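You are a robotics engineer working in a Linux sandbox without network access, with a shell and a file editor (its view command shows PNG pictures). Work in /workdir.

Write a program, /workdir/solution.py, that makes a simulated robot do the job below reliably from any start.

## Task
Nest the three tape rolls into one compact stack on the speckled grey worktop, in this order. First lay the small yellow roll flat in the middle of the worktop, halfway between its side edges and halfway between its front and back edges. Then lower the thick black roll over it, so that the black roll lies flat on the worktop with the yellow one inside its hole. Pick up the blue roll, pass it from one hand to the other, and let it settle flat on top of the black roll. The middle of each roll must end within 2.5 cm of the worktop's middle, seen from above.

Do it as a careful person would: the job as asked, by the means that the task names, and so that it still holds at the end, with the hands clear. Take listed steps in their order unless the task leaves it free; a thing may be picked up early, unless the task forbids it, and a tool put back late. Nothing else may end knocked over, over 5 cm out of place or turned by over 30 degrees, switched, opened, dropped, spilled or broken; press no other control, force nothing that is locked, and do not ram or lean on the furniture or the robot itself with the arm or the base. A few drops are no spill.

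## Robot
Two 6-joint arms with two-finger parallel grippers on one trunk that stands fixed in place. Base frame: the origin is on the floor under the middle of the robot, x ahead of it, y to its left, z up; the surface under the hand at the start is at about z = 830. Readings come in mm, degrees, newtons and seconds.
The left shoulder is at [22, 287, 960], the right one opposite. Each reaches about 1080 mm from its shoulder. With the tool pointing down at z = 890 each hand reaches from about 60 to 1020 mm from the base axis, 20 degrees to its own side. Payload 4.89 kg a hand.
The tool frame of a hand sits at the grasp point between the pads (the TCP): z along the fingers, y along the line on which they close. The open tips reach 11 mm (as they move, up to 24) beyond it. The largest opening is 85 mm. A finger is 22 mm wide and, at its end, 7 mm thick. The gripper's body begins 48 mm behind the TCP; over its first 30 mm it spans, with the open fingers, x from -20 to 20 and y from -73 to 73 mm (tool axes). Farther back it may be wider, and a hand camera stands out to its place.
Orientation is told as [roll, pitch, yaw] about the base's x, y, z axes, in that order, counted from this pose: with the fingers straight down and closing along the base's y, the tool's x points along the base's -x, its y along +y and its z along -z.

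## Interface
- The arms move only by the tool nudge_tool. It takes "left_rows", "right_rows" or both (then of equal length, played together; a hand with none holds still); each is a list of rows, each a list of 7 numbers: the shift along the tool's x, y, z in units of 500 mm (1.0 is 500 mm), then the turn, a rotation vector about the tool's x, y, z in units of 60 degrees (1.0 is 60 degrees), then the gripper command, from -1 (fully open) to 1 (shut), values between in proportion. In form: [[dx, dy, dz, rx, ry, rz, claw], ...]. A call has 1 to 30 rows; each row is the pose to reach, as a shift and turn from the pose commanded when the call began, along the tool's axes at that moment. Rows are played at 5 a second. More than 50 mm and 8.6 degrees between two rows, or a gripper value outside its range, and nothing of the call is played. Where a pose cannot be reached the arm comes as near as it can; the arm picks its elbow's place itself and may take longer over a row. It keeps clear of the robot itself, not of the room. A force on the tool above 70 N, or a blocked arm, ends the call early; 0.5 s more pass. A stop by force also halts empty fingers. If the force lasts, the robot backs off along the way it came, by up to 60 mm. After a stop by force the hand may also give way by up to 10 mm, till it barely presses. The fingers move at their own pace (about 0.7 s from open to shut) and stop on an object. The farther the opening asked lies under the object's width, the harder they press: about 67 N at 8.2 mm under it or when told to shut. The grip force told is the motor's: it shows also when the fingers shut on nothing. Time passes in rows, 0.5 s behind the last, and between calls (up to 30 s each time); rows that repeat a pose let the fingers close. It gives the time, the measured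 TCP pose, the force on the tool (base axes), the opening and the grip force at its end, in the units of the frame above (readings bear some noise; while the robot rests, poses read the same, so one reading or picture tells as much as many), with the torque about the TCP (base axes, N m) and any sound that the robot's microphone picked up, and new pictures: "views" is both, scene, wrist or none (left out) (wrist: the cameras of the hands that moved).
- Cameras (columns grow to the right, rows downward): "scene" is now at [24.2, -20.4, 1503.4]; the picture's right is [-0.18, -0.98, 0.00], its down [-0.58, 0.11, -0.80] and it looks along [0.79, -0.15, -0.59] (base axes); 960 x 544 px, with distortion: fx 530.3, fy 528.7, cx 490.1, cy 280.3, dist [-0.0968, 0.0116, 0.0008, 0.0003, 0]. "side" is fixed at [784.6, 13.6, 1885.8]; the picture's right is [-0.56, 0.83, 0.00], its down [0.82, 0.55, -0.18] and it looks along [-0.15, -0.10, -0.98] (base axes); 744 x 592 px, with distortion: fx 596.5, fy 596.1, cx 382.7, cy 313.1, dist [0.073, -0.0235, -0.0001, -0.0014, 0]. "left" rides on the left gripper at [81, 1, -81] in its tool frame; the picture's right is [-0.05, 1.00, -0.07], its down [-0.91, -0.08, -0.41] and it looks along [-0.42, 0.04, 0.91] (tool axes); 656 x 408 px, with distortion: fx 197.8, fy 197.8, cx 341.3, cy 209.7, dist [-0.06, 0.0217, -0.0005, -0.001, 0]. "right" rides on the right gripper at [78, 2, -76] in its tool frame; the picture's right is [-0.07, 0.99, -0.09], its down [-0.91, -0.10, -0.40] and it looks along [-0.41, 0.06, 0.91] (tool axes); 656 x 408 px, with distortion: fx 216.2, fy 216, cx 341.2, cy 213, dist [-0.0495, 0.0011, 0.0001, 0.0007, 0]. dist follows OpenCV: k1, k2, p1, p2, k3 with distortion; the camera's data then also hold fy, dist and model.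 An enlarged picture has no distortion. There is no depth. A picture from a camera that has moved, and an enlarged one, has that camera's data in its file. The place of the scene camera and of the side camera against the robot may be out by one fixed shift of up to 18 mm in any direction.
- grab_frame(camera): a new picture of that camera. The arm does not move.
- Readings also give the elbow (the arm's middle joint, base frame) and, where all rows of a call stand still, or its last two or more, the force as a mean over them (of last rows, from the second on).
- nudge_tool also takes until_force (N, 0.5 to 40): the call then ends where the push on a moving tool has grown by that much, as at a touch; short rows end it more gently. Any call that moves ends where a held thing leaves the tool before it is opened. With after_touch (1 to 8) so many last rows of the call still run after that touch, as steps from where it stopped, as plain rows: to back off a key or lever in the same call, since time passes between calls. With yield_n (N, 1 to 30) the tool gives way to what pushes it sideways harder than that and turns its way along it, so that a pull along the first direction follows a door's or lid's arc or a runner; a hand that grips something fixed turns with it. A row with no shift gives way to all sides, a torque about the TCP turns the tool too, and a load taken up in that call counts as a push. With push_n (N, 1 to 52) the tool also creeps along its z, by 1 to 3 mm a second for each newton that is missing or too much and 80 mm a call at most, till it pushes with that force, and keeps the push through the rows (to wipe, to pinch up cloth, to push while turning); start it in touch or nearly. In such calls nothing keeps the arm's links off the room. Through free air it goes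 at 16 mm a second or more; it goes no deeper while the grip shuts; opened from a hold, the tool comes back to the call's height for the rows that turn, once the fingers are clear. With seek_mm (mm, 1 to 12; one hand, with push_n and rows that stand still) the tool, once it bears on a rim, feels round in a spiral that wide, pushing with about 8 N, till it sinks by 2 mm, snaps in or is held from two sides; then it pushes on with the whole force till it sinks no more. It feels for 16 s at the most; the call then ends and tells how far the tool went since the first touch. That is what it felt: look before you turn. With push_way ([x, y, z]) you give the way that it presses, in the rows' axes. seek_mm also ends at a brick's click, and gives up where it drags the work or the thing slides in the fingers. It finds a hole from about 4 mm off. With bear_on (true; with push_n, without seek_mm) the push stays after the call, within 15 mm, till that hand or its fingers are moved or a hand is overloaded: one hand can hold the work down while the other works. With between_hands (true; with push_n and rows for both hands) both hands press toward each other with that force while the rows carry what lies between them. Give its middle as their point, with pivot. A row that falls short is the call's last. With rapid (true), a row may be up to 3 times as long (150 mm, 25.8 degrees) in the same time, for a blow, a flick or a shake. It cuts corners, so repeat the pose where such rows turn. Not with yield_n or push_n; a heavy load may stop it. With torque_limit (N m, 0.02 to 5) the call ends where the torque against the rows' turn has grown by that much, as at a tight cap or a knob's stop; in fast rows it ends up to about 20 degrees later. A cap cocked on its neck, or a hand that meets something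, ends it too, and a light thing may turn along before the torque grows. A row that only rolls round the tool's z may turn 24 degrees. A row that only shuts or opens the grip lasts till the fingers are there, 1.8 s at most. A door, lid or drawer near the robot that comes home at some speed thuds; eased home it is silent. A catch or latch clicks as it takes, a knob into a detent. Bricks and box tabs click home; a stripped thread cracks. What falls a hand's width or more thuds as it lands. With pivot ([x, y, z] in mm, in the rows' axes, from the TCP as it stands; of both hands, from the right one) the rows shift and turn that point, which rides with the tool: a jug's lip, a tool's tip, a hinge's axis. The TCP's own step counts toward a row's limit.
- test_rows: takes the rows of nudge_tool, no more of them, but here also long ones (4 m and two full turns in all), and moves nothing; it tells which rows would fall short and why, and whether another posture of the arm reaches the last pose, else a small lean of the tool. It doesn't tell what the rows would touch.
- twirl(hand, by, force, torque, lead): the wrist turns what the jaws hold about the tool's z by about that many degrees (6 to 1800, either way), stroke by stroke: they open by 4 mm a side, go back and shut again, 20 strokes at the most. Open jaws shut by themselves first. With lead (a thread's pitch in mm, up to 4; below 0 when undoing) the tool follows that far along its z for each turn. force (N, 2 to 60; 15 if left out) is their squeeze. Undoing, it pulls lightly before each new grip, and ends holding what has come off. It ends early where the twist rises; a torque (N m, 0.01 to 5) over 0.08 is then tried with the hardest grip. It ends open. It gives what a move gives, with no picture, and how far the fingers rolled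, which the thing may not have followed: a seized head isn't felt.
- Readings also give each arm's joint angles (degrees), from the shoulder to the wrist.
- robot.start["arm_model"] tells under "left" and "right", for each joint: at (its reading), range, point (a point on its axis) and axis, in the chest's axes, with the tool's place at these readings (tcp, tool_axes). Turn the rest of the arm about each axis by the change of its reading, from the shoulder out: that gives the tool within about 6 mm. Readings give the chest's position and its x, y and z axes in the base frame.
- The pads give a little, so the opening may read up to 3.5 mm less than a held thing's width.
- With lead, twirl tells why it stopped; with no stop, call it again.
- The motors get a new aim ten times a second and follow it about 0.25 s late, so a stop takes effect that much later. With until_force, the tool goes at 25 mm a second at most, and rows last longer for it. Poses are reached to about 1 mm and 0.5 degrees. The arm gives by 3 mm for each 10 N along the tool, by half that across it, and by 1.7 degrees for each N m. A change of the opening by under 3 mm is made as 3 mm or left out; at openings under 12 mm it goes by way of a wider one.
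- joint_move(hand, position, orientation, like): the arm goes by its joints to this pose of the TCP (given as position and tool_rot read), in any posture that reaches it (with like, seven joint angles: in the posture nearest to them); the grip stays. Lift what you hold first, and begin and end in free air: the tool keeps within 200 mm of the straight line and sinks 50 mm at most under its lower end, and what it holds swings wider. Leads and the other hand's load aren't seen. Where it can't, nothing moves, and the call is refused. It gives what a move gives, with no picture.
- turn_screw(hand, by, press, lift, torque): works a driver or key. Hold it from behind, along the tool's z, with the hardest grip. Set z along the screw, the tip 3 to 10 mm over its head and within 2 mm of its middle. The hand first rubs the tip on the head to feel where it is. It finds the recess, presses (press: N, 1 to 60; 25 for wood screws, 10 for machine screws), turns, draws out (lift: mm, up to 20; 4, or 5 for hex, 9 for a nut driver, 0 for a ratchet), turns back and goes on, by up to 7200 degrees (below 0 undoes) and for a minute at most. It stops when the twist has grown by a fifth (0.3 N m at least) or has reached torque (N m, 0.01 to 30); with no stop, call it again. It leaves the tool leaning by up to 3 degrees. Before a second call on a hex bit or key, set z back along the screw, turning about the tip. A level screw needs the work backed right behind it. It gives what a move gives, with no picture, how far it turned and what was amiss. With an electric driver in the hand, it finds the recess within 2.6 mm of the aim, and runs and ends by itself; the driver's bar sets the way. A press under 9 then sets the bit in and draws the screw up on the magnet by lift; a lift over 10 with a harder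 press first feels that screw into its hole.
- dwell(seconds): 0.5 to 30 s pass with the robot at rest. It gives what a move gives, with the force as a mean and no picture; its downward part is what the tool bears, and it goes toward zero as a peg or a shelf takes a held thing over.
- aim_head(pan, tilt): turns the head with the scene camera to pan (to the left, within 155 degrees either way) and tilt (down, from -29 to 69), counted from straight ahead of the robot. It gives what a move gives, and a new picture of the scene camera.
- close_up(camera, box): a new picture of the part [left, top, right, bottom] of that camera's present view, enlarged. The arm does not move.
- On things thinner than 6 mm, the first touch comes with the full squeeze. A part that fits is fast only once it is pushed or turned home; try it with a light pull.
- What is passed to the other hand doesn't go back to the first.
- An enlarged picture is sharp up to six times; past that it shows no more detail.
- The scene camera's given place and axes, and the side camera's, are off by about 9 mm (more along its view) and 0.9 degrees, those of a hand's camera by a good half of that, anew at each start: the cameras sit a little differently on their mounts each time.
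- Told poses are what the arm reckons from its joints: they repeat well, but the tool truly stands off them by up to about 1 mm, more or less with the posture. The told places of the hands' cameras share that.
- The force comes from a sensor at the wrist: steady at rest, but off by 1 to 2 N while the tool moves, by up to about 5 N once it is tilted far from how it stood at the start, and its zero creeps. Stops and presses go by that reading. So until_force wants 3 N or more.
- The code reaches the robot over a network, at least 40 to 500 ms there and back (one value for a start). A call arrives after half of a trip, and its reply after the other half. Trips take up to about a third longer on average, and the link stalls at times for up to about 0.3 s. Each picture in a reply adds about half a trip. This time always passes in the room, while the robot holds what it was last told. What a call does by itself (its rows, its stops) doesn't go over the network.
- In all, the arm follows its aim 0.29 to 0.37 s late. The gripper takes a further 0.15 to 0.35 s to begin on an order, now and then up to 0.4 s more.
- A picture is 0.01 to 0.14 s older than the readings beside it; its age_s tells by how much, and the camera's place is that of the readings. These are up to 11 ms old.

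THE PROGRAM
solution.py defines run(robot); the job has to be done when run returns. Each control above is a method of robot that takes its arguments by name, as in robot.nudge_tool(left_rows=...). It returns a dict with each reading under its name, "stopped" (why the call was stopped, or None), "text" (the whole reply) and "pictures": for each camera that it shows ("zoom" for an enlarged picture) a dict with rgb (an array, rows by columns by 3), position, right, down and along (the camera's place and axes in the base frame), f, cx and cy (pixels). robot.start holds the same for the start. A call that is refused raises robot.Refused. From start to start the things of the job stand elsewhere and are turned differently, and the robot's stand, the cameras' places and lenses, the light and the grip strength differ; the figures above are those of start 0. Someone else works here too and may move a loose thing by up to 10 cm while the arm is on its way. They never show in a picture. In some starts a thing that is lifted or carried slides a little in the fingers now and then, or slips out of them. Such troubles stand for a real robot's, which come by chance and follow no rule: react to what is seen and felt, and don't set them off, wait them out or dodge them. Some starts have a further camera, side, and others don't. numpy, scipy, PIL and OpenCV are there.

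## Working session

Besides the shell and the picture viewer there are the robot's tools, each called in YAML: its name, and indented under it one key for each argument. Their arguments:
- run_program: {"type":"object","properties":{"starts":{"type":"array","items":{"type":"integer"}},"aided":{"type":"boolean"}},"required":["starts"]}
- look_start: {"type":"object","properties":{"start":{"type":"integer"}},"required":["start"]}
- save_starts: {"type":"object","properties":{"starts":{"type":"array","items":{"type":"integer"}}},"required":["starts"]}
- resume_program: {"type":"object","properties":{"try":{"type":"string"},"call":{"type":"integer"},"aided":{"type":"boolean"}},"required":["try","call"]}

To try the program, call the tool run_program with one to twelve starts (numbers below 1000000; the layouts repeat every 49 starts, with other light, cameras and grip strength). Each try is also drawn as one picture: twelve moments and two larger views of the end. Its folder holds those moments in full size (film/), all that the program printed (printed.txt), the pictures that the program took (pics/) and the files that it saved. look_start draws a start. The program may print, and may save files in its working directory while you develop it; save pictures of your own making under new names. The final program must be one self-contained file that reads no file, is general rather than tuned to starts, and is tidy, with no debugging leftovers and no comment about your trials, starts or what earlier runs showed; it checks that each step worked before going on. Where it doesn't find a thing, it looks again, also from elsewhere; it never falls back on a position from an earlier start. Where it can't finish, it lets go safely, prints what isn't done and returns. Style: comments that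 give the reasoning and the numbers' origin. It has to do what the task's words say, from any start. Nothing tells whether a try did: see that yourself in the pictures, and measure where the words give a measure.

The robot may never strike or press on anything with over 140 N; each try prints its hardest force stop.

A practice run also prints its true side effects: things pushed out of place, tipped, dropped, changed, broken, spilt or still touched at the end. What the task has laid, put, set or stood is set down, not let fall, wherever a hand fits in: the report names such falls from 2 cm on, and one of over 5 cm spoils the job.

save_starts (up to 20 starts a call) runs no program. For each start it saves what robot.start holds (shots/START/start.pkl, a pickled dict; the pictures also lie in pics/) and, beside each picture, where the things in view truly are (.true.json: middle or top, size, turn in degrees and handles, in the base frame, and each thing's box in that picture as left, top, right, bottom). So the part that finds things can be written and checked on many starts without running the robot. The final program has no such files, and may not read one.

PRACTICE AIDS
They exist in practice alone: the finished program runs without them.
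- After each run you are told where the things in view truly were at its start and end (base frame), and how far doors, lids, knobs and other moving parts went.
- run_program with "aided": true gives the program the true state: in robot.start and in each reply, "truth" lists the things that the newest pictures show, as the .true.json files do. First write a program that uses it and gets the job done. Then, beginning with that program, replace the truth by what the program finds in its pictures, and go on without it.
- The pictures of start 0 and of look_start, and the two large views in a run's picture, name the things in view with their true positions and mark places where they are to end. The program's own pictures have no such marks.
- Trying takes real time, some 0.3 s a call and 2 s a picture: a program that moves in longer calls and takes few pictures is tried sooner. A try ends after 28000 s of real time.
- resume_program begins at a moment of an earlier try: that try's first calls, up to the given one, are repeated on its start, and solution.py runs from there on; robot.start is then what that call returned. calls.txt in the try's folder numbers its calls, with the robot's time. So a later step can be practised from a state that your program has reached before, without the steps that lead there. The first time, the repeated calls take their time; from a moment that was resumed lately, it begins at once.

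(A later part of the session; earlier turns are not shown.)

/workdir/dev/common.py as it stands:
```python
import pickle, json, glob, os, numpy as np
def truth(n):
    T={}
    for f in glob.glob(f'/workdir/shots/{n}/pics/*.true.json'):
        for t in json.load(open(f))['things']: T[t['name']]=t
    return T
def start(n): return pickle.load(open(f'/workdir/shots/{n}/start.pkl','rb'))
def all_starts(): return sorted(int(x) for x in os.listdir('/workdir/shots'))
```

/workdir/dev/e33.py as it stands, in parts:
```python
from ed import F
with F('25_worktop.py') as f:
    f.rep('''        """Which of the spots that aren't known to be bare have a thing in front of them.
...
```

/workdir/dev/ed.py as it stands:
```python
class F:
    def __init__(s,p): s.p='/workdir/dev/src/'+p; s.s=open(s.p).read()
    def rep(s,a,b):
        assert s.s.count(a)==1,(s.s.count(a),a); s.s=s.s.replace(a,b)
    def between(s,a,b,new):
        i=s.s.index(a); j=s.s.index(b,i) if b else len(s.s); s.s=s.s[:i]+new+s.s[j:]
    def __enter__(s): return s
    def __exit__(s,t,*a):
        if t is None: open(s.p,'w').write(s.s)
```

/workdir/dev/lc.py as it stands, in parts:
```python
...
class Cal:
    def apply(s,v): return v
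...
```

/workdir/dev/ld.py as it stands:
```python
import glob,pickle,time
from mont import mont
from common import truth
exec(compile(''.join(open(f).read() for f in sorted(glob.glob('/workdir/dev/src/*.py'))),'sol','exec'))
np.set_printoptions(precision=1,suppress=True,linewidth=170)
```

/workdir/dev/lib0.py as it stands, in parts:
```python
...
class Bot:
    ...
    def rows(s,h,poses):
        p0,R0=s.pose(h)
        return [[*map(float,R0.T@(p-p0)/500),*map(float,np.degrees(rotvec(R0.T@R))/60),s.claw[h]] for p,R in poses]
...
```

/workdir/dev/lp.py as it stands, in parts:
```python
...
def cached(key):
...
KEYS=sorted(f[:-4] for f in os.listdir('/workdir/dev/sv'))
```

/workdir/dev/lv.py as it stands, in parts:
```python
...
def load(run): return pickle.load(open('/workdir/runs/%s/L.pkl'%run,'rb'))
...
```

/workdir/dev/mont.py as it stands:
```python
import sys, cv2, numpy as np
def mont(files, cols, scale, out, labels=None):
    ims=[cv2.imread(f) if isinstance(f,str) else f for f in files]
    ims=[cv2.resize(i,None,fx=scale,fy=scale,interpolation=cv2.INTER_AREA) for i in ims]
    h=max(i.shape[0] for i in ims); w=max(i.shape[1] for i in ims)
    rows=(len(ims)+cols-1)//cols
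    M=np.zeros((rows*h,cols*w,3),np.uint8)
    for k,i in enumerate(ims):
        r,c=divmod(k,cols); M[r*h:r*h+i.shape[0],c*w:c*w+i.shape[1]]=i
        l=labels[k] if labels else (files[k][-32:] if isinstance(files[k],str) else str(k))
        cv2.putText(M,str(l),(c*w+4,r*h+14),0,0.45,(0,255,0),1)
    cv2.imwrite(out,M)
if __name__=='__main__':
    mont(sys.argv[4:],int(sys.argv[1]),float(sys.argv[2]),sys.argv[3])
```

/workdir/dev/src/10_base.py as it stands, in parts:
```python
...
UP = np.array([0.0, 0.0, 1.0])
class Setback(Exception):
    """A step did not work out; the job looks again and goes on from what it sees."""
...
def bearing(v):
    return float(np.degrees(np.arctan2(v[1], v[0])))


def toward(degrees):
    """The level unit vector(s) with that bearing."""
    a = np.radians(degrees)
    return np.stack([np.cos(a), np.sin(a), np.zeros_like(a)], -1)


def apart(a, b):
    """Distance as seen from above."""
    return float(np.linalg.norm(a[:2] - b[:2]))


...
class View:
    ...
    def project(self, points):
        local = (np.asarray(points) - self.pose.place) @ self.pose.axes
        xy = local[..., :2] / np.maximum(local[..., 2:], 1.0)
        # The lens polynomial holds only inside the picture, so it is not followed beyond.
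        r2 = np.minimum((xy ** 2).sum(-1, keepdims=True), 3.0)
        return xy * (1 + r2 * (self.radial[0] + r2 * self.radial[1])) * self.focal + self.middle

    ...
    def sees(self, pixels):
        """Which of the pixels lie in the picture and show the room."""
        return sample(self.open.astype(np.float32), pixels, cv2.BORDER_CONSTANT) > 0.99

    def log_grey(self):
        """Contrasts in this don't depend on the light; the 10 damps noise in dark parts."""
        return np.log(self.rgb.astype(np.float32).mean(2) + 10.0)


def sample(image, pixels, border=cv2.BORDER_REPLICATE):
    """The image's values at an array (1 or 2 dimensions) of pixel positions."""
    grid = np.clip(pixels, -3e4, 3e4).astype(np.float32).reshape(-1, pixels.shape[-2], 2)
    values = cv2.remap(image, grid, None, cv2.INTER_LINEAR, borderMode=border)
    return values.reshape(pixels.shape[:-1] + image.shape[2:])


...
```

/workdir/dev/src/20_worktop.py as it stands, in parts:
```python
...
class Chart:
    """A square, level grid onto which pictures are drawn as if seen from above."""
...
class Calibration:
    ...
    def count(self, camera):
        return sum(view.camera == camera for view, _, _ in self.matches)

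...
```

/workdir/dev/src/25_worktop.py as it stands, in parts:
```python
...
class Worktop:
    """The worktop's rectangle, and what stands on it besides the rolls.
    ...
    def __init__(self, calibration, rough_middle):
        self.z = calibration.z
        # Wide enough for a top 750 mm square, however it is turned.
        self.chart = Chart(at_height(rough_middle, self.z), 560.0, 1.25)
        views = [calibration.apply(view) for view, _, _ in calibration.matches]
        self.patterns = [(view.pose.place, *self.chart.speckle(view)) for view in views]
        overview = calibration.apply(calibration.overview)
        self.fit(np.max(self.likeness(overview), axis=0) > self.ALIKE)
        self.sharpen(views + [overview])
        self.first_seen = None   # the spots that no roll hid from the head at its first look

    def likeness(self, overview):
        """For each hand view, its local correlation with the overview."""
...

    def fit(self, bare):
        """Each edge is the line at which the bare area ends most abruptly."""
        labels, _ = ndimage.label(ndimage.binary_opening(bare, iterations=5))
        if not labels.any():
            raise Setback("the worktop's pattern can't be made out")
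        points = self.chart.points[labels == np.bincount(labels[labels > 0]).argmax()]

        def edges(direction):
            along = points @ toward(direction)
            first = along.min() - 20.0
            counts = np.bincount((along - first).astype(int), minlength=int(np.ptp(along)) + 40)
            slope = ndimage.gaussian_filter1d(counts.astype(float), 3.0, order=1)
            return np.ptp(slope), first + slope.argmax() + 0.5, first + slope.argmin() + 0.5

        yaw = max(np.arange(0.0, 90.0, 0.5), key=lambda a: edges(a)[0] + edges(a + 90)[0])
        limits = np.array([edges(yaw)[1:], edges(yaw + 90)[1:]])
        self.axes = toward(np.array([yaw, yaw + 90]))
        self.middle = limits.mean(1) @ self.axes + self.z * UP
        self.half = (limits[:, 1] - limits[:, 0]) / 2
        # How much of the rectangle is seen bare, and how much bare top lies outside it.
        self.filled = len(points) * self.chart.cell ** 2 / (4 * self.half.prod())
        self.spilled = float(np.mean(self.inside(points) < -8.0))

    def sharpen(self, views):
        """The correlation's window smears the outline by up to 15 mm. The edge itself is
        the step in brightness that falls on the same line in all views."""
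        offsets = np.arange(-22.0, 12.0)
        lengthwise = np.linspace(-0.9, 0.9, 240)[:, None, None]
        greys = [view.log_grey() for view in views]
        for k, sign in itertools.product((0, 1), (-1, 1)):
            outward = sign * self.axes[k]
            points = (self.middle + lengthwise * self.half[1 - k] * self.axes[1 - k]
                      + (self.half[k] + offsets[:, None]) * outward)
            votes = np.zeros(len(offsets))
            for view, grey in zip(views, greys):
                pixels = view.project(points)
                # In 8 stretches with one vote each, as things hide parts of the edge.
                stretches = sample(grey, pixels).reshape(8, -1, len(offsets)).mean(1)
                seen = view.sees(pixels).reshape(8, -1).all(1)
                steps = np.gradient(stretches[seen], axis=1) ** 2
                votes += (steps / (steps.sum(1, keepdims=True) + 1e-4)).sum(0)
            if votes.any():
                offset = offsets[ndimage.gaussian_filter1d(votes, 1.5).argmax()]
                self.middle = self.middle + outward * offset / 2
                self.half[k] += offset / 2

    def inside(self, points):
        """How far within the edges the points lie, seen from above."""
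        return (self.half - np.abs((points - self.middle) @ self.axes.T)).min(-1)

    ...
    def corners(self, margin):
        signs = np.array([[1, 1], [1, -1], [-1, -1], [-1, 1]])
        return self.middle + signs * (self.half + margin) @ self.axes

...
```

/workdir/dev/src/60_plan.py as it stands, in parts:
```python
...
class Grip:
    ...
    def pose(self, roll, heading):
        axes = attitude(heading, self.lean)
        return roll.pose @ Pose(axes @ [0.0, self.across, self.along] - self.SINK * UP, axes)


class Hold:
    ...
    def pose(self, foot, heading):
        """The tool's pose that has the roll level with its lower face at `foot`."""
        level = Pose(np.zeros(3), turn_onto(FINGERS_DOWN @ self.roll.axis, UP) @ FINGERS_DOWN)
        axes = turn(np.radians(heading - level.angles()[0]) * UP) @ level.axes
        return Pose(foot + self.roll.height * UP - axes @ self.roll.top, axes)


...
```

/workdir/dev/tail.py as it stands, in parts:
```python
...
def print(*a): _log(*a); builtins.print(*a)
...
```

```bash
cd /workdir/dev && export OMP_NUM_THREADS=1 && cat > t44.py <<'EOF'
from ld import *
R=pickle.load(open('bare.pkl','rb')); rows=[]
for key,d in R.items():
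    T=d['T']
    if T is None: print(key,'no truth'); continue
    bare=np.unpackbits(d['bare'])[:np.prod(d['shape'])].reshape(d['shape']).astype(bool)
    ch=Chart(d['mid'],560.,1.25); ax=toward(np.array([T['yaw'],T['yaw']+90])); 
    w=d['w']
    k=int(abs(w['axes'][0]@ax[0])<0.7); half=w['half'][[k,1-k]]
    size=np.array(T['size'])/2
    if (half[0]>half[1])!=(size[0]>size[1]) and 'start48' not in key: size=size[::-1]
    labels,n=ndimage.label(ndimage.binary_opening(bare,iterations=5)); areas=np.bincount(labels.ravel())[1:]*1.25**2
    W=Worktop.__new__(Worktop); W.__dict__.update(R['020_start48_13']['w'] if 'start48' in key else w)
    ins=W.inside(ch.points); order=np.argsort(-areas)
    inner=[int(areas[i]) for i in order[1:] if ins[labels==i+1].mean()>0]; outer=[int(areas[i]) for i in order[1:] if ins[labels==i+1].mean()<=0]
    main=labels==order[0]+1
    rows.append((key,apart(w['middle'],np.array(T['top'])),apart(d['mid'],np.array(T['top'])),np.abs(half-size).max(),w['filled'],w['spilled'],(ins[main]<-20).mean()*100,ins[main].min(),max(inner+[0]),max(outer+[0])))
A=np.array([r[1:] for r in rows if 'start48' not in r[0]])
np.set_printoptions(precision=3)
print('err rough dhalf filled spilled out20% minins inner outer'); print(np.percentile(A,[0,50,90,100],axis=0))
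for r in rows:
    if 'start48' not in r[0] and (r[1]>6 or r[6]>0.3 or r[8]>2000 or r[9]>1000 or r[3]>8): print(r[0],np.array(r[1:]))
EOF
python t44.py
```

```text
err rough dhalf filled spilled out20% minins inner outer
[[   0.462    3.6      6.       0.672    0.       0.    -167.288 1009.       0.   ]
 [   1.762   34.865    8.5      0.745    0.001    0.023  -23.5   2115.     637.   ]
 [   3.185   57.691    9.5      0.774    0.005    0.52   -16.5   2735.4   2274.2  ]
 [   9.026   99.047   13.5      0.808    0.019    1.897  -14.5   9179.    6848.   ]]
008_start0_0 [   1.207   34.644    8.       0.748    0.001    0.017  -22.5   2532.       0.   ]
008_start10_0 [   0.868    9.229    8.5      0.744    0.003    0.286  -55.692 2325.     815.   ]
008_start19_0 [   3.416   12.798    9.5      0.748    0.002    0.007  -20.5   2721.     735.   ]
008_start25_0 [   1.737   42.737    9.       0.737    0.001    0.016  -21.5   2459.     560.   ]
008_start2_0 [   8.802   60.34     9.5      0.77     0.004    0.211  -28.5   2160.     301.   ]
008_start32_0 [   2.571    3.6      7.5      0.785    0.005    0.566  -82.5   2053.    3309.   ]
008_start6_0 [   2.516   42.135    8.       0.727    0.       0.     -19.5   2501.     701.   ]
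009_start11_0 [   1.275   30.879    8.5      0.771    0.003    0.062  -23.5   2117.     606.   ]
009_start12_0 [   1.808   17.638    9.       0.758    0.       0.     -17.5   2350.    2837.   ]
009_start13_0 [   1.022   19.159    7.5      0.743    0.       0.155  -24.5   2050.    1101.   ]
009_start14_0 [   1.5     36.626    8.5      0.751    0.       0.     -18.5   1714.     828.   ]
009_start15_0 [   1.558   34.66     9.       0.698    0.001    0.012  -22.5   1993.     428.   ]
009_start17_0 [   1.902   26.015    8.       0.752    0.       0.018  -23.5   1978.    1579.   ]
009_start3_0 [   1.574   12.942    8.5      0.783    0.003    0.101  -26.5   2745.     920.   ]
009_start4_0 [   2.3     61.25    13.5      0.698    0.008    0.142  -27.5   8426.     531.   ]
009_start5_0 [   1.226   44.243    8.5      0.779    0.004    0.261  -47.206 1940.    2832.   ]
010_start26_0 [   1.338   48.22     8.       0.755    0.001    0.063  -26.5   1840.    1314.   ]
010_start32_0 [   1.942    7.592    7.5      0.787    0.002    0.371  -43.5   2112.     718.   ]
010_start81_0 [   2.958   50.732    7.5      0.808    0.01     1.193  -81.5   2251.     535.   ]
011_start81_0 [   2.715   51.073    7.5      0.802    0.009    1.11   -76.5   2268.     417.   ]
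012_start18_0 [   3.154   30.682    7.5      0.799    0.       0.172  -29.5   1971.    6848.   ]
012_start20_0 [   1.195   37.802    8.       0.719    0.       0.006  -21.5   2031.    1290.   ]
012_start21_0 [   1.557   60.269    9.       0.7      0.       0.056  -30.5   1801.    1118.   ]
012_start24_0 [   0.739   11.172    9.       0.691    0.       0.     -15.5   2714.     832.   ]
013_start19_0 [   0.703   13.801    9.5      0.752    0.004    0.033  -25.09  2751.     539.   ]
013_start20_0 [   1.92    38.038    8.       0.718    0.       0.005  -21.5   2029.    1365.   ]
013_start21_0 [   1.974   59.824    9.       0.698    0.       0.042  -27.5   1857.    1057.   ]
013_start25_0 [   1.396   44.273    9.       0.732    0.       0.     -18.5   2445.    1631.   ]
013_start26_0 [   1.347   47.945    8.5      0.756    0.001    0.094  -28.5   1843.     621.   ]
013_start27_0 [   1.38    32.484    8.5      0.771    0.005    0.304  -51.626 1468.       0.   ]
013_start28_0 [   1.8     35.13     9.       0.751    0.001    0.016  -23.5   2115.     187.   ]
013_start29_0 [   2.049   22.71     6.5      0.763    0.019    1.897 -167.288 1868.     401.   ]
013_start30_0 [   3.441   18.085   11.       0.758    0.003    0.     -19.5   2296.     310.   ]
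013_start31_0 [   1.58    83.592    7.5      0.752    0.       0.097  -24.5   2192.     260.   ]
013_start32_0 [   2.031    3.641    8.       0.788    0.005    0.545  -80.5   2032.    3595.   ]
014_start10_0 [   1.352    7.754    8.5      0.746    0.006    0.573  -99.317 2265.     312.   ]
014_start19_0 [   1.177   13.733    9.       0.75     0.003    0.     -19.5   2779.     648.   ]
014_start20_0 [   2.03    36.384    8.       0.722    0.       0.002  -20.5   2006.    1301.   ]
014_start21_0 [   2.116   60.286    8.5      0.7      0.       0.067  -30.5   1834.     895.   ]
014_start33_0 [   1.985   49.067    8.5      0.746    0.004    0.     -15.5   2223.    3496.   ]
014_start34_0 [   2.927   11.619    9.5      0.692    0.007    0.672  -76.86  4432.     351.   ]
014_start36_0 [   0.462   31.298    9.5      0.717    0.001    0.     -17.5   1476.     339.   ]
014_start6_0 [   2.84    42.32     8.       0.726    0.       0.     -16.5   2468.     621.   ]
015_start20_0 [   1.284   34.932    8.       0.717    0.001    0.002  -20.5   1915.    1368.   ]
015_start21_0 [   1.798   60.65     9.5      0.702    0.       0.002  -20.5   1806.    1098.   ]
015_start33_0 [   2.394   50.535    8.       0.732    0.       0.     -17.5   2232.    3767.   ]
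015_start34_0 [   3.205    8.135   10.5      0.689    0.007    0.661  -70.363 4454.     325.   ]
015_start36_0 [   0.595   35.073    9.5      0.716    0.002    0.014  -23.5   1495.     846.   ]
015_start6_0 [   2.604   43.468    8.       0.746    0.002    0.     -17.5   2220.     490.   ]
016_start100_0 [   0.651   30.786   10.       0.769    0.001    0.114  -33.5   2400.     192.   ]
016_start150_0 [   1.296    6.939    8.       0.769    0.001    0.132  -35.5   2278.     209.   ]
016_start201_0 [   0.563   12.385    8.5      0.771    0.       0.027  -24.5   1925.     918.   ]
016_start252_0 [   1.103   28.81     8.       0.726    0.       0.179  -26.5   2129.     307.   ]
016_start303_0 [   3.4     31.93     6.5      0.736    0.       0.016  -22.5   2371.     662.   ]
016_start354_0 [   2.058   68.848    9.5      0.753    0.004    0.186  -39.5   1712.       0.   ]
016_start405_0 [   1.513   11.987    7.5      0.764    0.004    0.076  -25.5   2121.     800.   ]
016_start456_0 [   1.67     4.24     8.5      0.672    0.       0.     -15.5   2460.     981.   ]
016_start49_0 [   2.213   39.188    8.5      0.718    0.       0.     -19.5   2360.    2373.   ]
016_start507_0 [   1.905   15.145    9.       0.748    0.       0.     -15.5   2226.     373.   ]
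016_start557_0 [   2.371    6.961    7.5      0.777    0.005    0.483  -63.5   1756.     500.   ]
016_start610_0 [   1.762    5.433    7.5      0.768    0.005    0.623  -76.5   1307.     801.   ]
017_start557_0 [   2.281    6.558    7.5      0.775    0.006    0.608  -77.5   1739.     640.   ]
018_start1030_0 [   2.11    35.865   11.       0.714    0.001    0.     -17.5   4253.     282.   ]
018_start1082_0 [   1.719   45.267   10.5      0.704    0.001    0.029  -25.5   9179.    2784.   ]
018_start1133_0 [   1.614   77.815    8.       0.732    0.007    0.77   -89.5   2123.    1000.   ]
018_start1184_0 [   1.361   33.693    8.5      0.722    0.       0.     -16.5   2357.    2126.   ]
018_start1235_0 [   1.736   11.997    9.       0.737    0.       0.004  -20.5   1850.     615.   ]
018_start1286_0 [   1.367   49.372    9.5      0.756    0.001    0.011  -22.5   2546.     257.   ]
018_start1337_0 [   1.985   22.628    8.5      0.756    0.002    0.06   -27.5   2667.     459.   ]
018_start1494_0 [   1.525   17.645    8.5      0.714    0.       0.007  -21.5   2807.    1290.   ]
018_start1552_0 [   1.903   26.973    8.5      0.736    0.001    0.018  -22.5   1770.    1565.   ]
018_start1602_0 [   1.792   53.24     9.       0.681    0.002    0.     -19.5   2795.    1740.   ]
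019_start2028_0 [   3.613   40.413   10.       0.754    0.001    0.     -18.5   2945.       0.   ]
019_start2078_0 [   2.589   43.644    8.5      0.703    0.       0.041  -26.5   2579.    2031.   ]
019_start2128_0 [   2.581   30.294    9.       0.708    0.       0.005  -21.5   2048.     235.   ]
019_start2181_0 [   1.444   39.121    8.5      0.748    0.       0.002  -20.5   2712.     364.   ]
019_start2231_0 [   1.013   99.047    9.       0.757    0.002    0.     -19.5   2040.    1460.   ]
019_start2281_0 [   9.026   18.409    7.       0.772    0.007    0.446  -25.502 2084.     637.   ]
019_start2331_0 [   1.903   50.53     9.       0.747    0.       0.     -17.5   2373.    3640.   ]
019_start2381_0 [   2.287   22.24     7.       0.763    0.       0.34   -35.5   2231.     243.   ]
019_start2431_0 [   1.21     9.455    9.5      0.754    0.       0.004  -20.5   2454.     417.   ]
019_start2482_0 [   1.647   44.063    8.5      0.781    0.003    0.175  -25.5   1170.    1632.   ]
019_start2532_0 [   2.181   23.006    8.5      0.732    0.002    0.023  -24.5   1520.     460.   ]
019_start2583_0 [   3.951    9.604   10.       0.721    0.004    0.013  -21.5   1396.     696.   ]
020_start37_0 [   1.628   49.576    7.5      0.728    0.003    0.     -14.5   2089.     439.   ]
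020_start38_0 [   0.999   53.861    9.       0.715    0.004    0.43   -75.5   2659.     489.   ]
020_start39_0 [   2.99    38.418    7.5      0.725    0.       0.215  -27.5   2643.     639.   ]
020_start40_0 [   0.938   37.103    8.5      0.707    0.       0.     -14.5   1523.     140.   ]
020_start42_0 [   0.884   52.488    8.5      0.745    0.       0.     -15.5   2229.     365.   ]
020_start43_0 [   1.657   46.197    8.5      0.74     0.001    0.     -16.5   1892.     923.   ]
020_start44_0 [   3.379   38.209    9.5      0.717    0.001    0.     -16.5   2551.     362.   ]
020_start45_0 [   1.043    9.136    9.       0.761    0.002    0.038  -24.5   2196.       0.   ]
020_start46_0 [   2.117   48.379    9.       0.698    0.       0.02   -23.5   1773.    3698.   ]
020_start47_0 [   0.687   42.662   10.5      0.739    0.004    0.026  -25.5   1850.    1265.   ]
```

```bash
cd /workdir/dev && export OMP_NUM_THREADS=1 && cat > t45.py <<'EOF'
from ld import *
R=pickle.load(open('bare.pkl','rb')); rows=[]; ims=[]
for key,d in R.items():
    bare=np.unpackbits(d['bare'])[:np.prod(d['shape'])].reshape(d['shape']).astype(bool)
    ch=Chart(d['mid'],560.,1.25)
    W=Worktop.__new__(Worktop); W.__dict__.update(R['020_start48_13']['w'] if 'start48' in key else d['w'])
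    ins=W.inside(ch.points); dt=ndimage.distance_transform_edt(bare)*1.25
    core=ch.points[dt>22]; al=(core-W.middle)@W.axes.T
    rows.append((key,dt[ins<-5].max(),dt[ins<-20].max(),max((W.half-al.max(0)).max(),(W.half+al.min(0)).max())))
    if key in ('013_start29_0','008_start2_0','019_start2281_0','020_start41_0','012_start18_0','009_start4_0'):
        a=np.repeat(bare[...,None],3,2).astype(np.uint8)*120; a[dt>22]=200
        cv2.polylines(a,[((W.corners(0)-ch.points[0,0])[:,:2]/1.25).round().astype(np.int32)],True,(0,0,255),1); ims.append((key,a))
A=np.array([r[1:] for r in rows]); print(np.percentile(A,[0,50,90,97,100],axis=0))
print([(r[0],round(r[1]),round(r[2])) for r in rows if r[1]>20]); print([(r[0],round(r[3])) for r in rows if r[3]>25])
print([(k,round(apart(d['w']['middle'],np.array(d['T']['top'])),1)) for k,d in R.items() if apart(d['w']['middle'],np.array(d['T']['top']))>5 and 'start48' not in k])
mont([i for _,i in ims],3,0.5,'m.png',[k for k,_ in ims])
EOF
python t45.py
```

```text
[[ 9.8  2.8 10.2]
 [15.5 10.1 14.2]
 [18.8 15.3 23.3]
 [20.2 16.9 25.2]
 [25.  25.  26.9]]
[('008_start2_0', 20, 8), ('012_start18_0', 25, 25), ('016_start252_0', 20, 8), ('019_start2281_0', 20, 10), ('019_start2482_0', 20, 16)]
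[('019_start2028_0', 26), ('020_start48_10', 26), ('020_start48_3', 27), ('020_start48_4', 27)]
[('008_start2_0', 8.8), ('019_start2281_0', 9.0)]
```

View /workdir/dev/m.png

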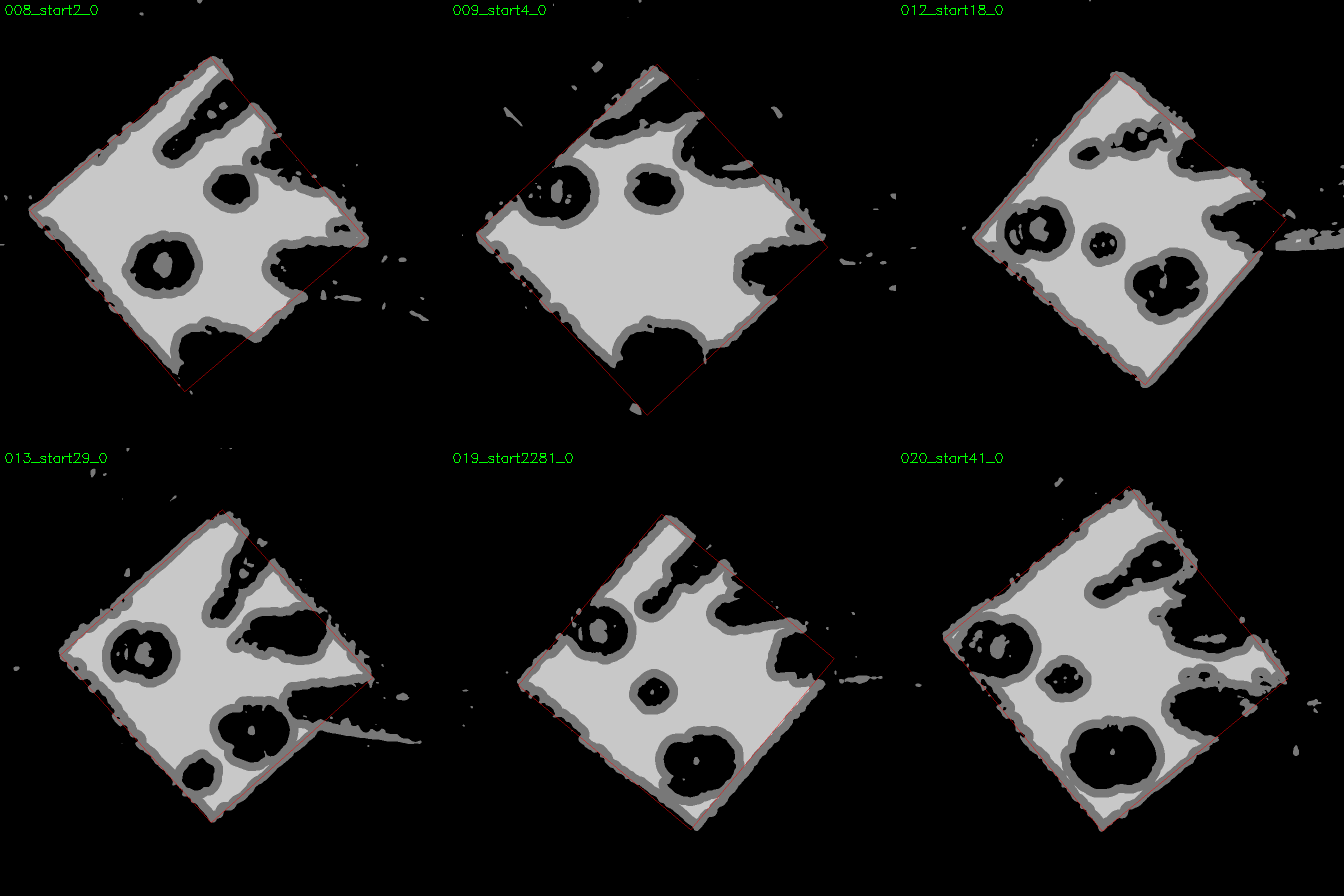

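```bash
cd /workdir/dev && export OMP_NUM_THREADS=1 OPENBLAS_NUM_THREADS=1 && rm -rf src_v2 && cp -r src src_v2 && cat > e41.py <<'EOF'
from ed import F
with F('25_worktop.py') as f:
    f.between('    def fit(self, bare):','    def inside(self, points):','''    def fit(self, bare):
        """Each edge is the line at which the bare area ends most abruptly. Things that stand
        in a row make such a line too, so only lines with no worktop beyond them count."""
        labels, _ = ndimage.label(ndimage.binary_opening(bare, iterations=5))
        largest = (labels == np.bincount(labels[labels > 0], minlength=1).argmax()) & bare
        # An upright edge in the room can look alike from two places as well, but only in a
        # streak about as wide as the correlation's window. Twice that is surely worktop.
        core = largest & (ndimage.distance_transform_edt(bare) * self.chart.cell > 30.0)
        if not core.any():
            raise Setback("the worktop's pattern can't be made out")
        points, sure = self.chart.points[largest], core[largest]

        def edge(direction):
            """How abrupt the edge that faces this way is, and how far out it lies."""
            along = points @ toward(direction)
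            bins = (along - along.min()).astype(int)
            counts = np.bincount(bins, minlength=bins.max() + 20).astype(float)
            drop = -ndimage.gaussian_filter1d(counts, 3.0, order=1)
            drop[:bins[sure].max()] = 0.0
            return drop.max(), along.min() + drop.argmax() + 0.5

        sides = np.arange(0.0, 360.0, 90.0)
        yaw = max(np.arange(0.0, 90.0), key=lambda a: sum(edge(b)[0] for b in a + sides))
        self.set_edges(yaw, [edge(direction)[1] for direction in yaw + sides])
        # How much of the rectangle is seen bare.
        self.filled = len(points) * self.chart.cell ** 2 / (4 * self.half.prod())

    def set_edges(self, yaw, reaches):
        """The edges face yaw, yaw + 90 and so on, and lie that far from the base's origin."""
        front, back = np.reshape(reaches, (2, 2))
        self.axes = toward(np.array([yaw, yaw + 90.0]))
        self.middle = (front - back) / 2 @ self.axes + self.z * UP
        self.half = (front + back) / 2

    def sharpen(self, views):
        """The correlation's window smears the outline by up to 15 mm, which can also turn it
        by 3 degrees. The edge itself is the step in brightness that falls on the same line
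        in all views."""
        offsets = np.arange(-24.0, 16.0)
        lengthwise = np.linspace(-0.9, 0.9, 240)[:, None, None]
        greys = [view.log_grey() for view in views]

        def edge(yaw, side):
            """The votes for the best line of that side, how many times those of an average
            line they are, and how far out it lies."""
            outward, along = toward(yaw + 90.0 * np.array([side, side + 1]))
            reach, length = np.roll(self.half, side)
            points = (self.middle + lengthwise * length * along
                      + (reach + offsets[:, None]) * outward)
            votes = np.full(len(offsets), 1e-3)
            for view, grey in zip(views, greys):
                pixels = view.project(points)
                # In 8 stretches with one vote each, as things hide parts of the edge.
                stretches = sample(grey, pixels).reshape(8, -1, len(offsets)).mean(1)
                seen = view.sees(pixels).reshape(8, -1).all(1)
                steps = np.gradient(stretches[seen], axis=1) ** 2
                votes += (steps / (steps.sum(1, keepdims=True) + 1e-4)).sum(0)
            votes = ndimage.gaussian_filter1d(votes, 1.5)
            return (votes.max(), votes.max() / np.median(votes),
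                    self.middle @ outward + reach + offsets[votes.argmax()])

        yaws = bearing(self.axes[0]) + np.arange(-3.5, 3.6, 0.5)
        edges = np.array([[edge(yaw, side) for side in range(4)] for yaw in yaws])
        best = edges[:, :, 0].sum(1).argmax()
        self.set_edges(yaws[best], edges[best, :, 2])
        self.clearness = edges[best, :, 1]

''')
EOF
python e41.py && cat > t46.py <<'EOF'
from lp import *
from multiprocessing import Pool
def one(key):
    cv2.setNumThreads(1)
    C,mid,T,counts=cached(key); t=time.process_time(); W=Worktop(C,mid); t=time.process_time()-t
    size=np.sort(T['size'])/2; d=np.sort(W.half)-size
    r=[apart(W.middle,np.array(T['top'])),(bearing(W.axes[0])-T['yaw']+45)%90-45,d.min(),d.max(),W.filled,np.min(W.clearness),t]
    # the same measure on lines 110 mm inside the top
    views=[C.apply(v) for v,_,_ in C.matches]+[C.apply(C.overview)]
    W.half=W.half-110; W.sharpen(views)
    return r+[np.max(W.clearness)]
if __name__=='__main__':
    with Pool(2) as p: A=np.array(p.map(one,KEYS,1))
    np.set_printoptions(precision=2); print('err yaw dmin dmax filled clear t false'); print(np.percentile(A,[0,3,50,90,97,100],axis=0))
    for k,a in zip(KEYS,A):
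        if a[0]>4.5 or abs(a[1])>1.1: print(k,a)
EOF
time python t46.py
```

```text
err yaw dmin dmax filled clear t false
[[ 0.34 -0.5  -7.5   6.67  0.6   1.49  1.15  1.85]
 [ 0.67 -0.5  -6.07  7.32  0.6   1.68  1.16  2.  ]
 [ 1.55  0.    2.18  8.5   0.74  7.11  1.23  2.78]
 [ 2.51  0.5   3.2   9.4   0.77 13.1   1.27  3.37]
 [ 8.67  0.5   3.59  9.7   0.79 16.96  1.3   4.49]
 [10.11  0.5   3.71 10.    0.81 22.79  1.4   5.98]]
019_start2128_0 [ 8.97  0.5  -6.3   9.12  0.71  2.06  1.24  2.9 ]
019_start2281_0 [ 9.63  0.5  -7.5   7.77  0.77  2.13  1.19  2.65]
019_start2583_0 [ 5.68  0.5  -1.73  9.04  0.72  1.49  1.22  2.4 ]
020_start41_0 [10.11 -0.5  -6.84  8.88  0.7   2.03  1.24  2.79]
020_start44_0 [ 9.88 -0.5  -6.22  8.33  0.72  1.71  1.29  2.98]
020_start46_0 [ 8.42  0.   -5.93  8.4   0.7   1.96  1.2   2.91]
real	1m42.263s
user	3m13.181s
sys	0m7.398s
```

```bash
cd /workdir/dev && export OMP_NUM_THREADS=1 && cat > t47.py <<'EOF'
from lp import *
rows=[]
for key in ('019_start2281_0','020_start41_0','020_start44_0'):
    C,mid,T,counts=cached(key); W=Worktop(C,mid); side=int(np.argmin(W.clearness)); yaw=bearing(W.axes[0]); print(key,side,W.clearness)
    views=[C.apply(v) for v,_,_ in C.matches]+[C.apply(C.overview)]
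    outward,along=toward(yaw+90.*np.array([side,side+1])); reach,length=np.roll(W.half,side)
    pts=W.middle+np.linspace(-1,1,330)[:,None,None]*length*along+(reach+np.arange(-50.,50)[:,None])*outward
    ims=[]
    for v in views:
        px=v.project(pts); a=sample(v.rgb,px)[...,::-1]*v.sees(px)[...,None]; a=a.astype(np.uint8); a[::12,50]=(0,0,255); a[:,0]=255; ims.append(a)
    rows.append(np.hstack(ims))
cv2.imwrite('m.png',np.vstack(rows))
EOF
python t47.py
```

```text
019_start2281_0 0 [ 2.1 22.1 23.1  5.7]
020_start41_0 0 [ 2.  23.4 62.4  8.1]
020_start44_0 0 [ 1.7 10.  53.9 18.8]
```

View /workdir/dev/m.png

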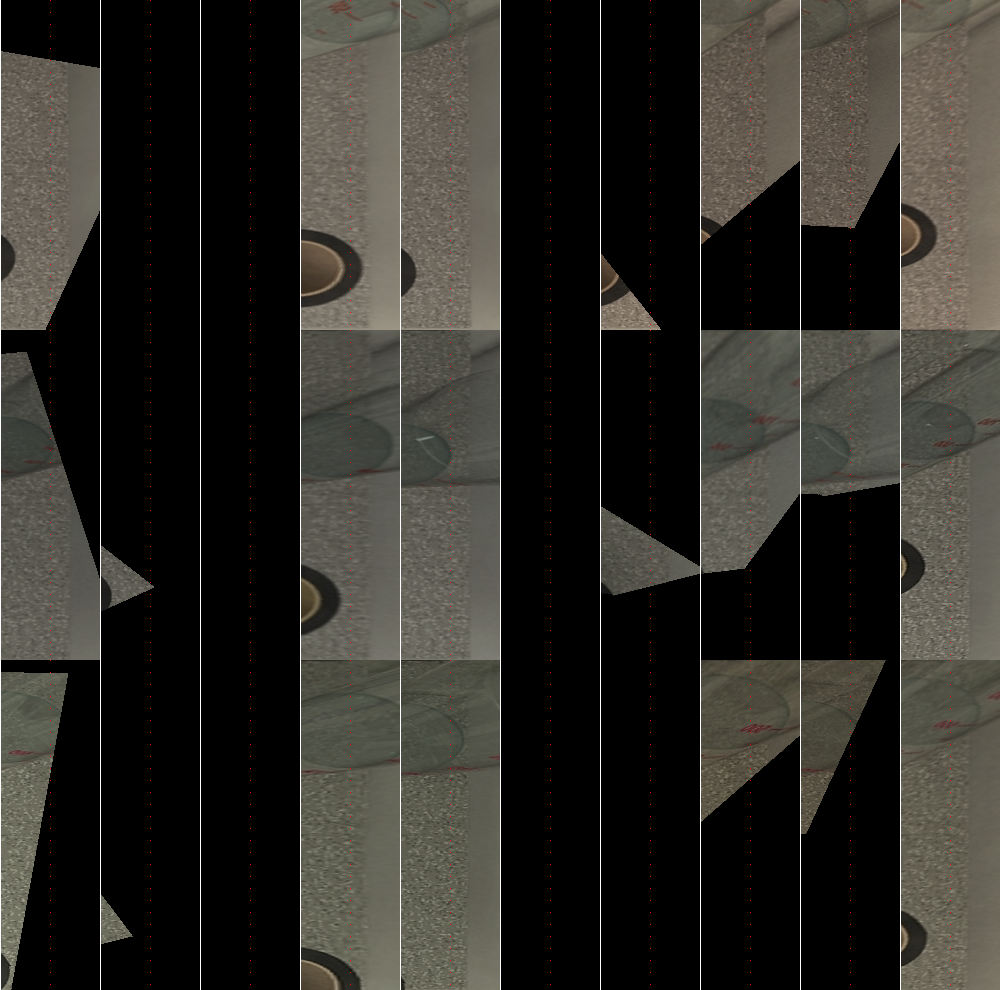

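```bash
cd /workdir/dev && export OMP_NUM_THREADS=1 OPENBLAS_NUM_THREADS=1 && cat > e42.py <<'EOF'
from ed import F
with F('25_worktop.py') as f:
    f.between('    def sharpen(self, views):','        yaws = bearing','''    def sharpen(self, views):
        """The correlation's window smears the outline by up to 15 mm, which can also turn it
        by 3 degrees. The edge itself is the step in brightness or in graininess that falls
        on the same line in all views."""
        offsets = np.arange(-24.0, 16.0)
        # In 8 stretches with a vote each, as things hide parts of the edge.
        lengthwise = np.linspace(-0.9, 0.9, 240).reshape(8, -1, 1, 1)
        greys = [view.log_grey() for view in views]

        def edge(yaw, side):
            """The votes for the best line of that side, how many times those of an ordinary
            line they are, and how far out it lies."""
            outward, along = toward(yaw + 90.0 * np.array([side, side + 1]))
            reach, length = np.roll(self.half, side)
            points = (self.middle + lengthwise * length * along
                      + (reach + offsets[:, None]) * outward)
            votes = np.full(len(offsets), 0.01)
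            for view, grey in zip(views, greys):
                pixels = view.project(points)
                stretches = sample(grey, pixels)[view.sees(pixels).all((1, 2))]
                steps = [np.gradient(stretches.mean(1), axis=1)]
                # From beyond the edge the slab's side shows, and that is grainy as well.
                if (view.pose.place - self.middle) @ outward < reach:
                    grain = np.log(np.abs(np.diff(stretches, axis=1)).mean(1) + 0.005)
                    steps.append(np.minimum(np.gradient(grain, axis=1), 0.0))
                steps = np.vstack(steps) ** 2
                votes += (steps / (steps.sum(1, keepdims=True) + 1e-4)).sum(0)
            votes = ndimage.gaussian_filter1d(votes, 1.5)
            return (votes.max(), votes.max() / np.median(votes),
                    self.middle @ outward + reach + offsets[votes.argmax()])

''')
EOF
python e42.py && sed -i 's/if a\[0\]>4.5/if a[0]>4.5 or a[5]<4.5/' t46.py && time python t46.py
```

```text
err yaw dmin dmax filled clear t false
[[ 0.17 -0.5   1.17  7.17  0.6   2.    1.11  1.82]
 [ 0.46 -0.5   1.71  7.33  0.6   2.82  1.14  1.92]
 [ 1.42  0.    2.54  8.75  0.74  5.42  1.25  2.27]
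 [ 2.25  0.5   3.35  9.47  0.77  7.55  1.33  2.71]
 [ 2.59  0.5   3.71  9.8   0.79  8.88  1.38  3.04]
 [ 3.31  0.5   4.14 10.23  0.81 10.32  1.42  3.37]]
008_start10_0 [1.05 0.   2.4  8.68 0.74 4.04 1.39 2.38]
008_start2_0 [1.31 0.   2.47 8.79 0.77 3.02 1.29 1.99]
008_start8_0 [0.55 0.   2.2  8.6  0.75 3.87 1.32 2.55]
009_start12_0 [ 1.21 -0.5   2.92  9.25  0.76  3.63  1.31  2.02]
009_start3_0 [0.43 0.   1.85 8.2  0.78 2.66 1.24 2.6 ]
009_start4_0 [1.25 0.   2.39 9.56 0.7  4.22 1.21 2.2 ]
009_start9_0 [1.92 0.   2.4  7.34 0.72 3.27 1.2  3.37]
010_start26_0 [ 0.98 -0.5   2.13  8.69  0.75  3.01  1.29  2.37]
011_start26_0 [1.56 0.   2.26 9.27 0.75 3.01 1.26 2.4 ]
013_start26_0 [1.42 0.   1.72 8.89 0.75 2.84 1.21 2.25]
013_start27_0 [0.95 0.   3.16 8.24 0.77 3.13 1.21 2.27]
013_start30_0 [ 1.53 -0.5   2.41  9.27  0.76  4.3   1.25  2.02]
014_start10_0 [1.29 0.   2.09 8.79 0.75 4.16 1.2  2.5 ]
014_start33_0 [ 2.46 -0.5   2.67  8.45  0.75  3.05  1.14  2.2 ]
014_start34_0 [ 1.46 -0.5   2.82  9.46  0.69  3.31  1.13  2.42]
014_start6_0 [2.33 0.   2.17 8.49 0.72 4.49 1.14 1.92]
015_start33_0 [ 2.57 -0.5   2.18  7.97  0.73  2.96  1.16  2.05]
015_start34_0 [ 1.17 -0.5   2.86  9.45  0.69  3.81  1.21  2.14]
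015_start6_0 [2.44 0.   1.85 8.05 0.75 3.92 1.17 1.93]
016_start100_0 [1.05 0.   2.89 9.28 0.77 3.1  1.18 2.65]
016_start150_0 [0.48 0.   2.64 8.24 0.77 2.   1.15 2.14]
016_start201_0 [ 0.91 -0.5   2.84  8.85  0.77  2.8   1.17  2.45]
016_start354_0 [ 1.35 -0.5   3.37  9.5   0.75  3.55  1.18  1.94]
016_start507_0 [2.12 0.   2.71 8.92 0.75 3.43 1.19 3.32]
016_start557_0 [2.39 0.5  2.06 7.3  0.78 3.5  1.18 2.12]
016_start610_0 [ 1.75 -0.5   2.49  7.85  0.77  4.41  1.19  2.63]
017_start557_0 [2.46 0.5  2.09 7.66 0.77 3.61 1.23 2.29]
018_start1030_0 [ 0.28 -0.5   2.68  9.36  0.71  3.59  1.22  2.34]
018_start1184_0 [1.38 0.   2.54 8.38 0.72 4.04 1.32 2.18]
018_start1235_0 [1.88 0.   2.24 9.04 0.74 3.93 1.18 2.78]
018_start1552_0 [ 1.36 -0.5   2.58  8.97  0.74  3.6   1.19  2.15]
019_start2078_0 [1.46 0.   2.13 8.45 0.71 3.88 1.31 1.95]
019_start2128_0 [1.38 0.   2.2  8.62 0.71 3.71 1.27 2.34]
019_start2281_0 [2.01 0.   2.   7.27 0.77 3.53 1.29 1.93]
019_start2431_0 [ 1.56 -0.5   2.92  9.35  0.75  4.18  1.32  2.24]
019_start2583_0 [0.73 0.5  3.27 8.54 0.72 2.28 1.29 1.82]
020_start37_0 [1.82 0.   1.22 7.48 0.73 3.24 1.3  2.2 ]
020_start41_0 [ 1.07 -0.5   2.66  8.88  0.7   4.16  1.35  2.3 ]
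020_start42_0 [1.04 0.   2.09 8.85 0.74 4.17 1.34 2.1 ]
020_start44_0 [ 1.62 -0.5   2.28  8.83  0.72  3.03  1.31  1.98]
020_start45_0 [ 0.93 -0.5   2.75  9.14  0.76  3.9   1.35  2.55]
020_start46_0 [0.7  0.   2.07 8.4  0.7  3.27 1.3  2.85]
real	1m45.342s
user	3m24.151s
sys	0m2.700s
```

```bash
cd /workdir/dev && export OMP_NUM_THREADS=1 && cat > t48.py <<'EOF'
from ld import *
R=pickle.load(open('bare.pkl','rb')); rows=[]; ims=[]
for key,d in R.items():
    bare=np.unpackbits(d['bare'])[:np.prod(d['shape'])].reshape(d['shape']).astype(bool)
    ch=Chart(d['mid'],560.,1.25)
    W=Worktop.__new__(Worktop); W.__dict__.update(R['020_start48_13']['w'] if 'start48' in key else d['w'])
    dt=ndimage.distance_transform_edt(bare)*1.25
    labels,_=ndimage.label(ndimage.binary_opening(bare,iterations=5))
    main=labels==np.bincount(labels[labels>0]).argmax(); allc=np.isin(labels,labels[dt>33]); r=[]
    for m in (main,allc):
        al=(ch.points[m]-W.middle)@W.axes.T
        r.append(min((np.abs(s*al[:,k]-W.half[k]+12)<2.5).sum()*1.25**2/5 for k in (0,1) for s in (-1,1)))
    rows.append((key,*r))
    if r[0]<90 and ('start48' not in key or key.endswith('_3')):
        a=np.repeat(bare[...,None],3,2).astype(np.uint8)*90; a[main]=150; a[dt>33]=220
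        cv2.polylines(a,[((W.corners(0)-ch.points[0,0])[:,:2]/1.25).round().astype(np.int32)],True,(0,0,255),2); ims.append((key,a))
A=np.array([r[1:] for r in rows]); print(np.percentile(A,[0,3,10,50],axis=0)); print([(r[0],round(r[1]),round(r[2])) for r in rows if r[1]<90])
if ims: mont([i for _,i in ims[:8]],4,0.35,'m.png',[k for k,_ in ims])
EOF
python t48.py
```

```text
[[ 18.1 154.1]
 [ 39.7 202.3]
 [ 51.6 223.8]
 [296.9 296.9]]
[('020_start48_0', 40, 262), ('020_start48_1', 18, 254), ('020_start48_10', 41, 245), ('020_start48_11', 43, 249), ('020_start48_12', 39, 247), ('020_start48_2', 39, 248), ('020_start48_3', 40, 243), ('020_start48_4', 46, 246), ('020_start48_5', 30, 248), ('020_start48_6', 44, 246), ('020_start48_7', 48, 252), ('020_start48_8', 42, 245), ('020_start48_9', 52, 253)]
```

View /workdir/dev/m.png

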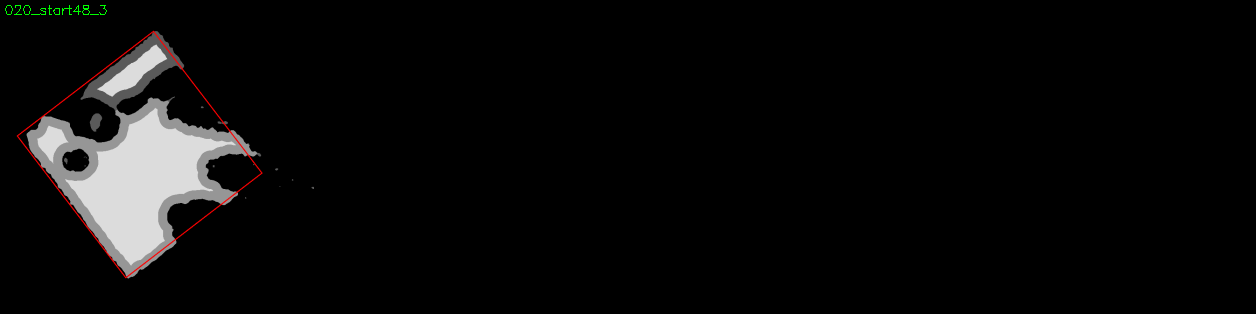

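```bash
cd /workdir/dev && export OMP_NUM_THREADS=1 OPENBLAS_NUM_THREADS=1 && cat > e43.py <<'EOF'
from ed import F
with F('25_worktop.py') as f:
    f.rep('''        self.fit(np.max(self.likeness(overview), axis=0) > self.ALIKE)
        self.sharpen(views + [overview])
''','''        points, sure = self.bare_points(overview)
        self.fit(points, sure)
        self.sharpen(views + [overview])
        self.verify(points)
''')
    f.between('    def fit(self, bare):','        def edge(direction):','''    def bare_points(self, overview):
        """The spots that are seen to be bare, and which of them beyond doubt. An upright
        edge in the room can look alike from two places as well, but only in a streak about
        as wide as the correlation's window; a patch twice as wide is surely worktop."""
        bare = np.max(self.likeness(overview), axis=0) > self.ALIKE
        sure = ndimage.distance_transform_edt(bare) * self.chart.cell > 33.0
        if not sure.any():
            raise Setback("the worktop's pattern can't be made out")
        patches, _ = ndimage.label(ndimage.binary_opening(bare, iterations=5))
        bare = np.isin(patches, patches[sure])
        return self.chart.points[bare], sure[bare]

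    def fit(self, points, sure):
        """Each edge is the line at which the bare area ends most abruptly. Things that stand
        in a row make such a line too, so only lines with no worktop beyond them count."""
''')
    f.rep('''        # How much of the rectangle is seen bare.
        self.filled = len(points) * self.chart.cell ** 2 / (4 * self.half.prod())
''','')
    f.rep('''"""The votes for the best line of that side, how many times those of an ordinary
            line they are, and how far out it lies."""''','''"""The votes for the best line of that side, and how far out it lies."""''')
    f.rep('votes = np.full(len(offsets), 0.01)','votes = np.zeros(len(offsets))')
    f.rep('''            return (votes.max(), votes.max() / np.median(votes),
                    self.middle @ outward + reach + offsets[votes.argmax()])
''','''            offset = offsets[votes.argmax()] if votes.any() else 0.0
            return votes.max(), self.middle @ outward + reach + offset
''')
    f.rep('''        self.set_edges(yaws[best], edges[best, :, 2])
        self.clearness = edges[best, :, 1]
''','''        self.set_edges(yaws[best], edges[best, :, 1])

    def verify(self, points):
        """The things on it hide about a quarter of the top. So bare spots have to fill half
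        the rectangle, and to run along each edge for more than any streak is wide."""
        area = self.chart.cell ** 2
        across = (points - self.middle) @ self.axes.T
        depths = np.hstack([self.half - across, self.half + across])
        lengths = np.sum((depths > 5.0) & (depths < 15.0), axis=0) * area / 10.0
        self.dbg = (len(points) * area / (4 * self.half.prod()), lengths.min())
        if len(points) * area < 2 * self.half.prod() or lengths.min() < 70.0:
            raise Setback("the worktop's edges don't make a rectangle")
''')
EOF
python e43.py && cat > t46.py <<'EOF'
from lp import *
from multiprocessing import Pool
def one(key):
    cv2.setNumThreads(1)
    C,mid,T,counts=cached(key); t=time.process_time(); W=Worktop(C,mid); t=time.process_time()-t
    size=np.sort(T['size'])/2; d=np.sort(W.half)-size
    return [apart(W.middle,np.array(T['top'])),(bearing(W.axes[0])-T['yaw']+45)%90-45,d.min(),d.max(),*getattr(W,'dbg',(0,0)),t,np.abs(W.corners(0)-mid).max()]
if __name__=='__main__':
    with Pool(2) as p: A=np.array(p.map(one,KEYS,1))
    np.set_printoptions(precision=2); print('err yaw dmin dmax filled length t chart'); print(np.percentile(A,[0,3,50,90,97,100],axis=0))
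EOF
time python t46.py
```

```text
err yaw dmin dmax filled length t chart
[[  0.17  -0.5    1.17   7.17   0.7  154.84   1.23 392.96]
 [  0.46  -0.5    1.71   7.33   0.72 196.81   1.25 395.42]
 [  1.38   0.     2.54   8.73   0.77 300.94   1.37 455.02]
 [  2.25   0.5    3.52   9.56   0.82 416.19   1.46 496.46]
 [  2.59   0.5    3.69   9.73   0.84 429.49   1.5  499.4 ]
 [  3.31   0.5    4.14  10.23   0.87 456.25   1.56 518.28]]
real	1m29.307s
user	2m52.633s
sys	0m2.723s
```

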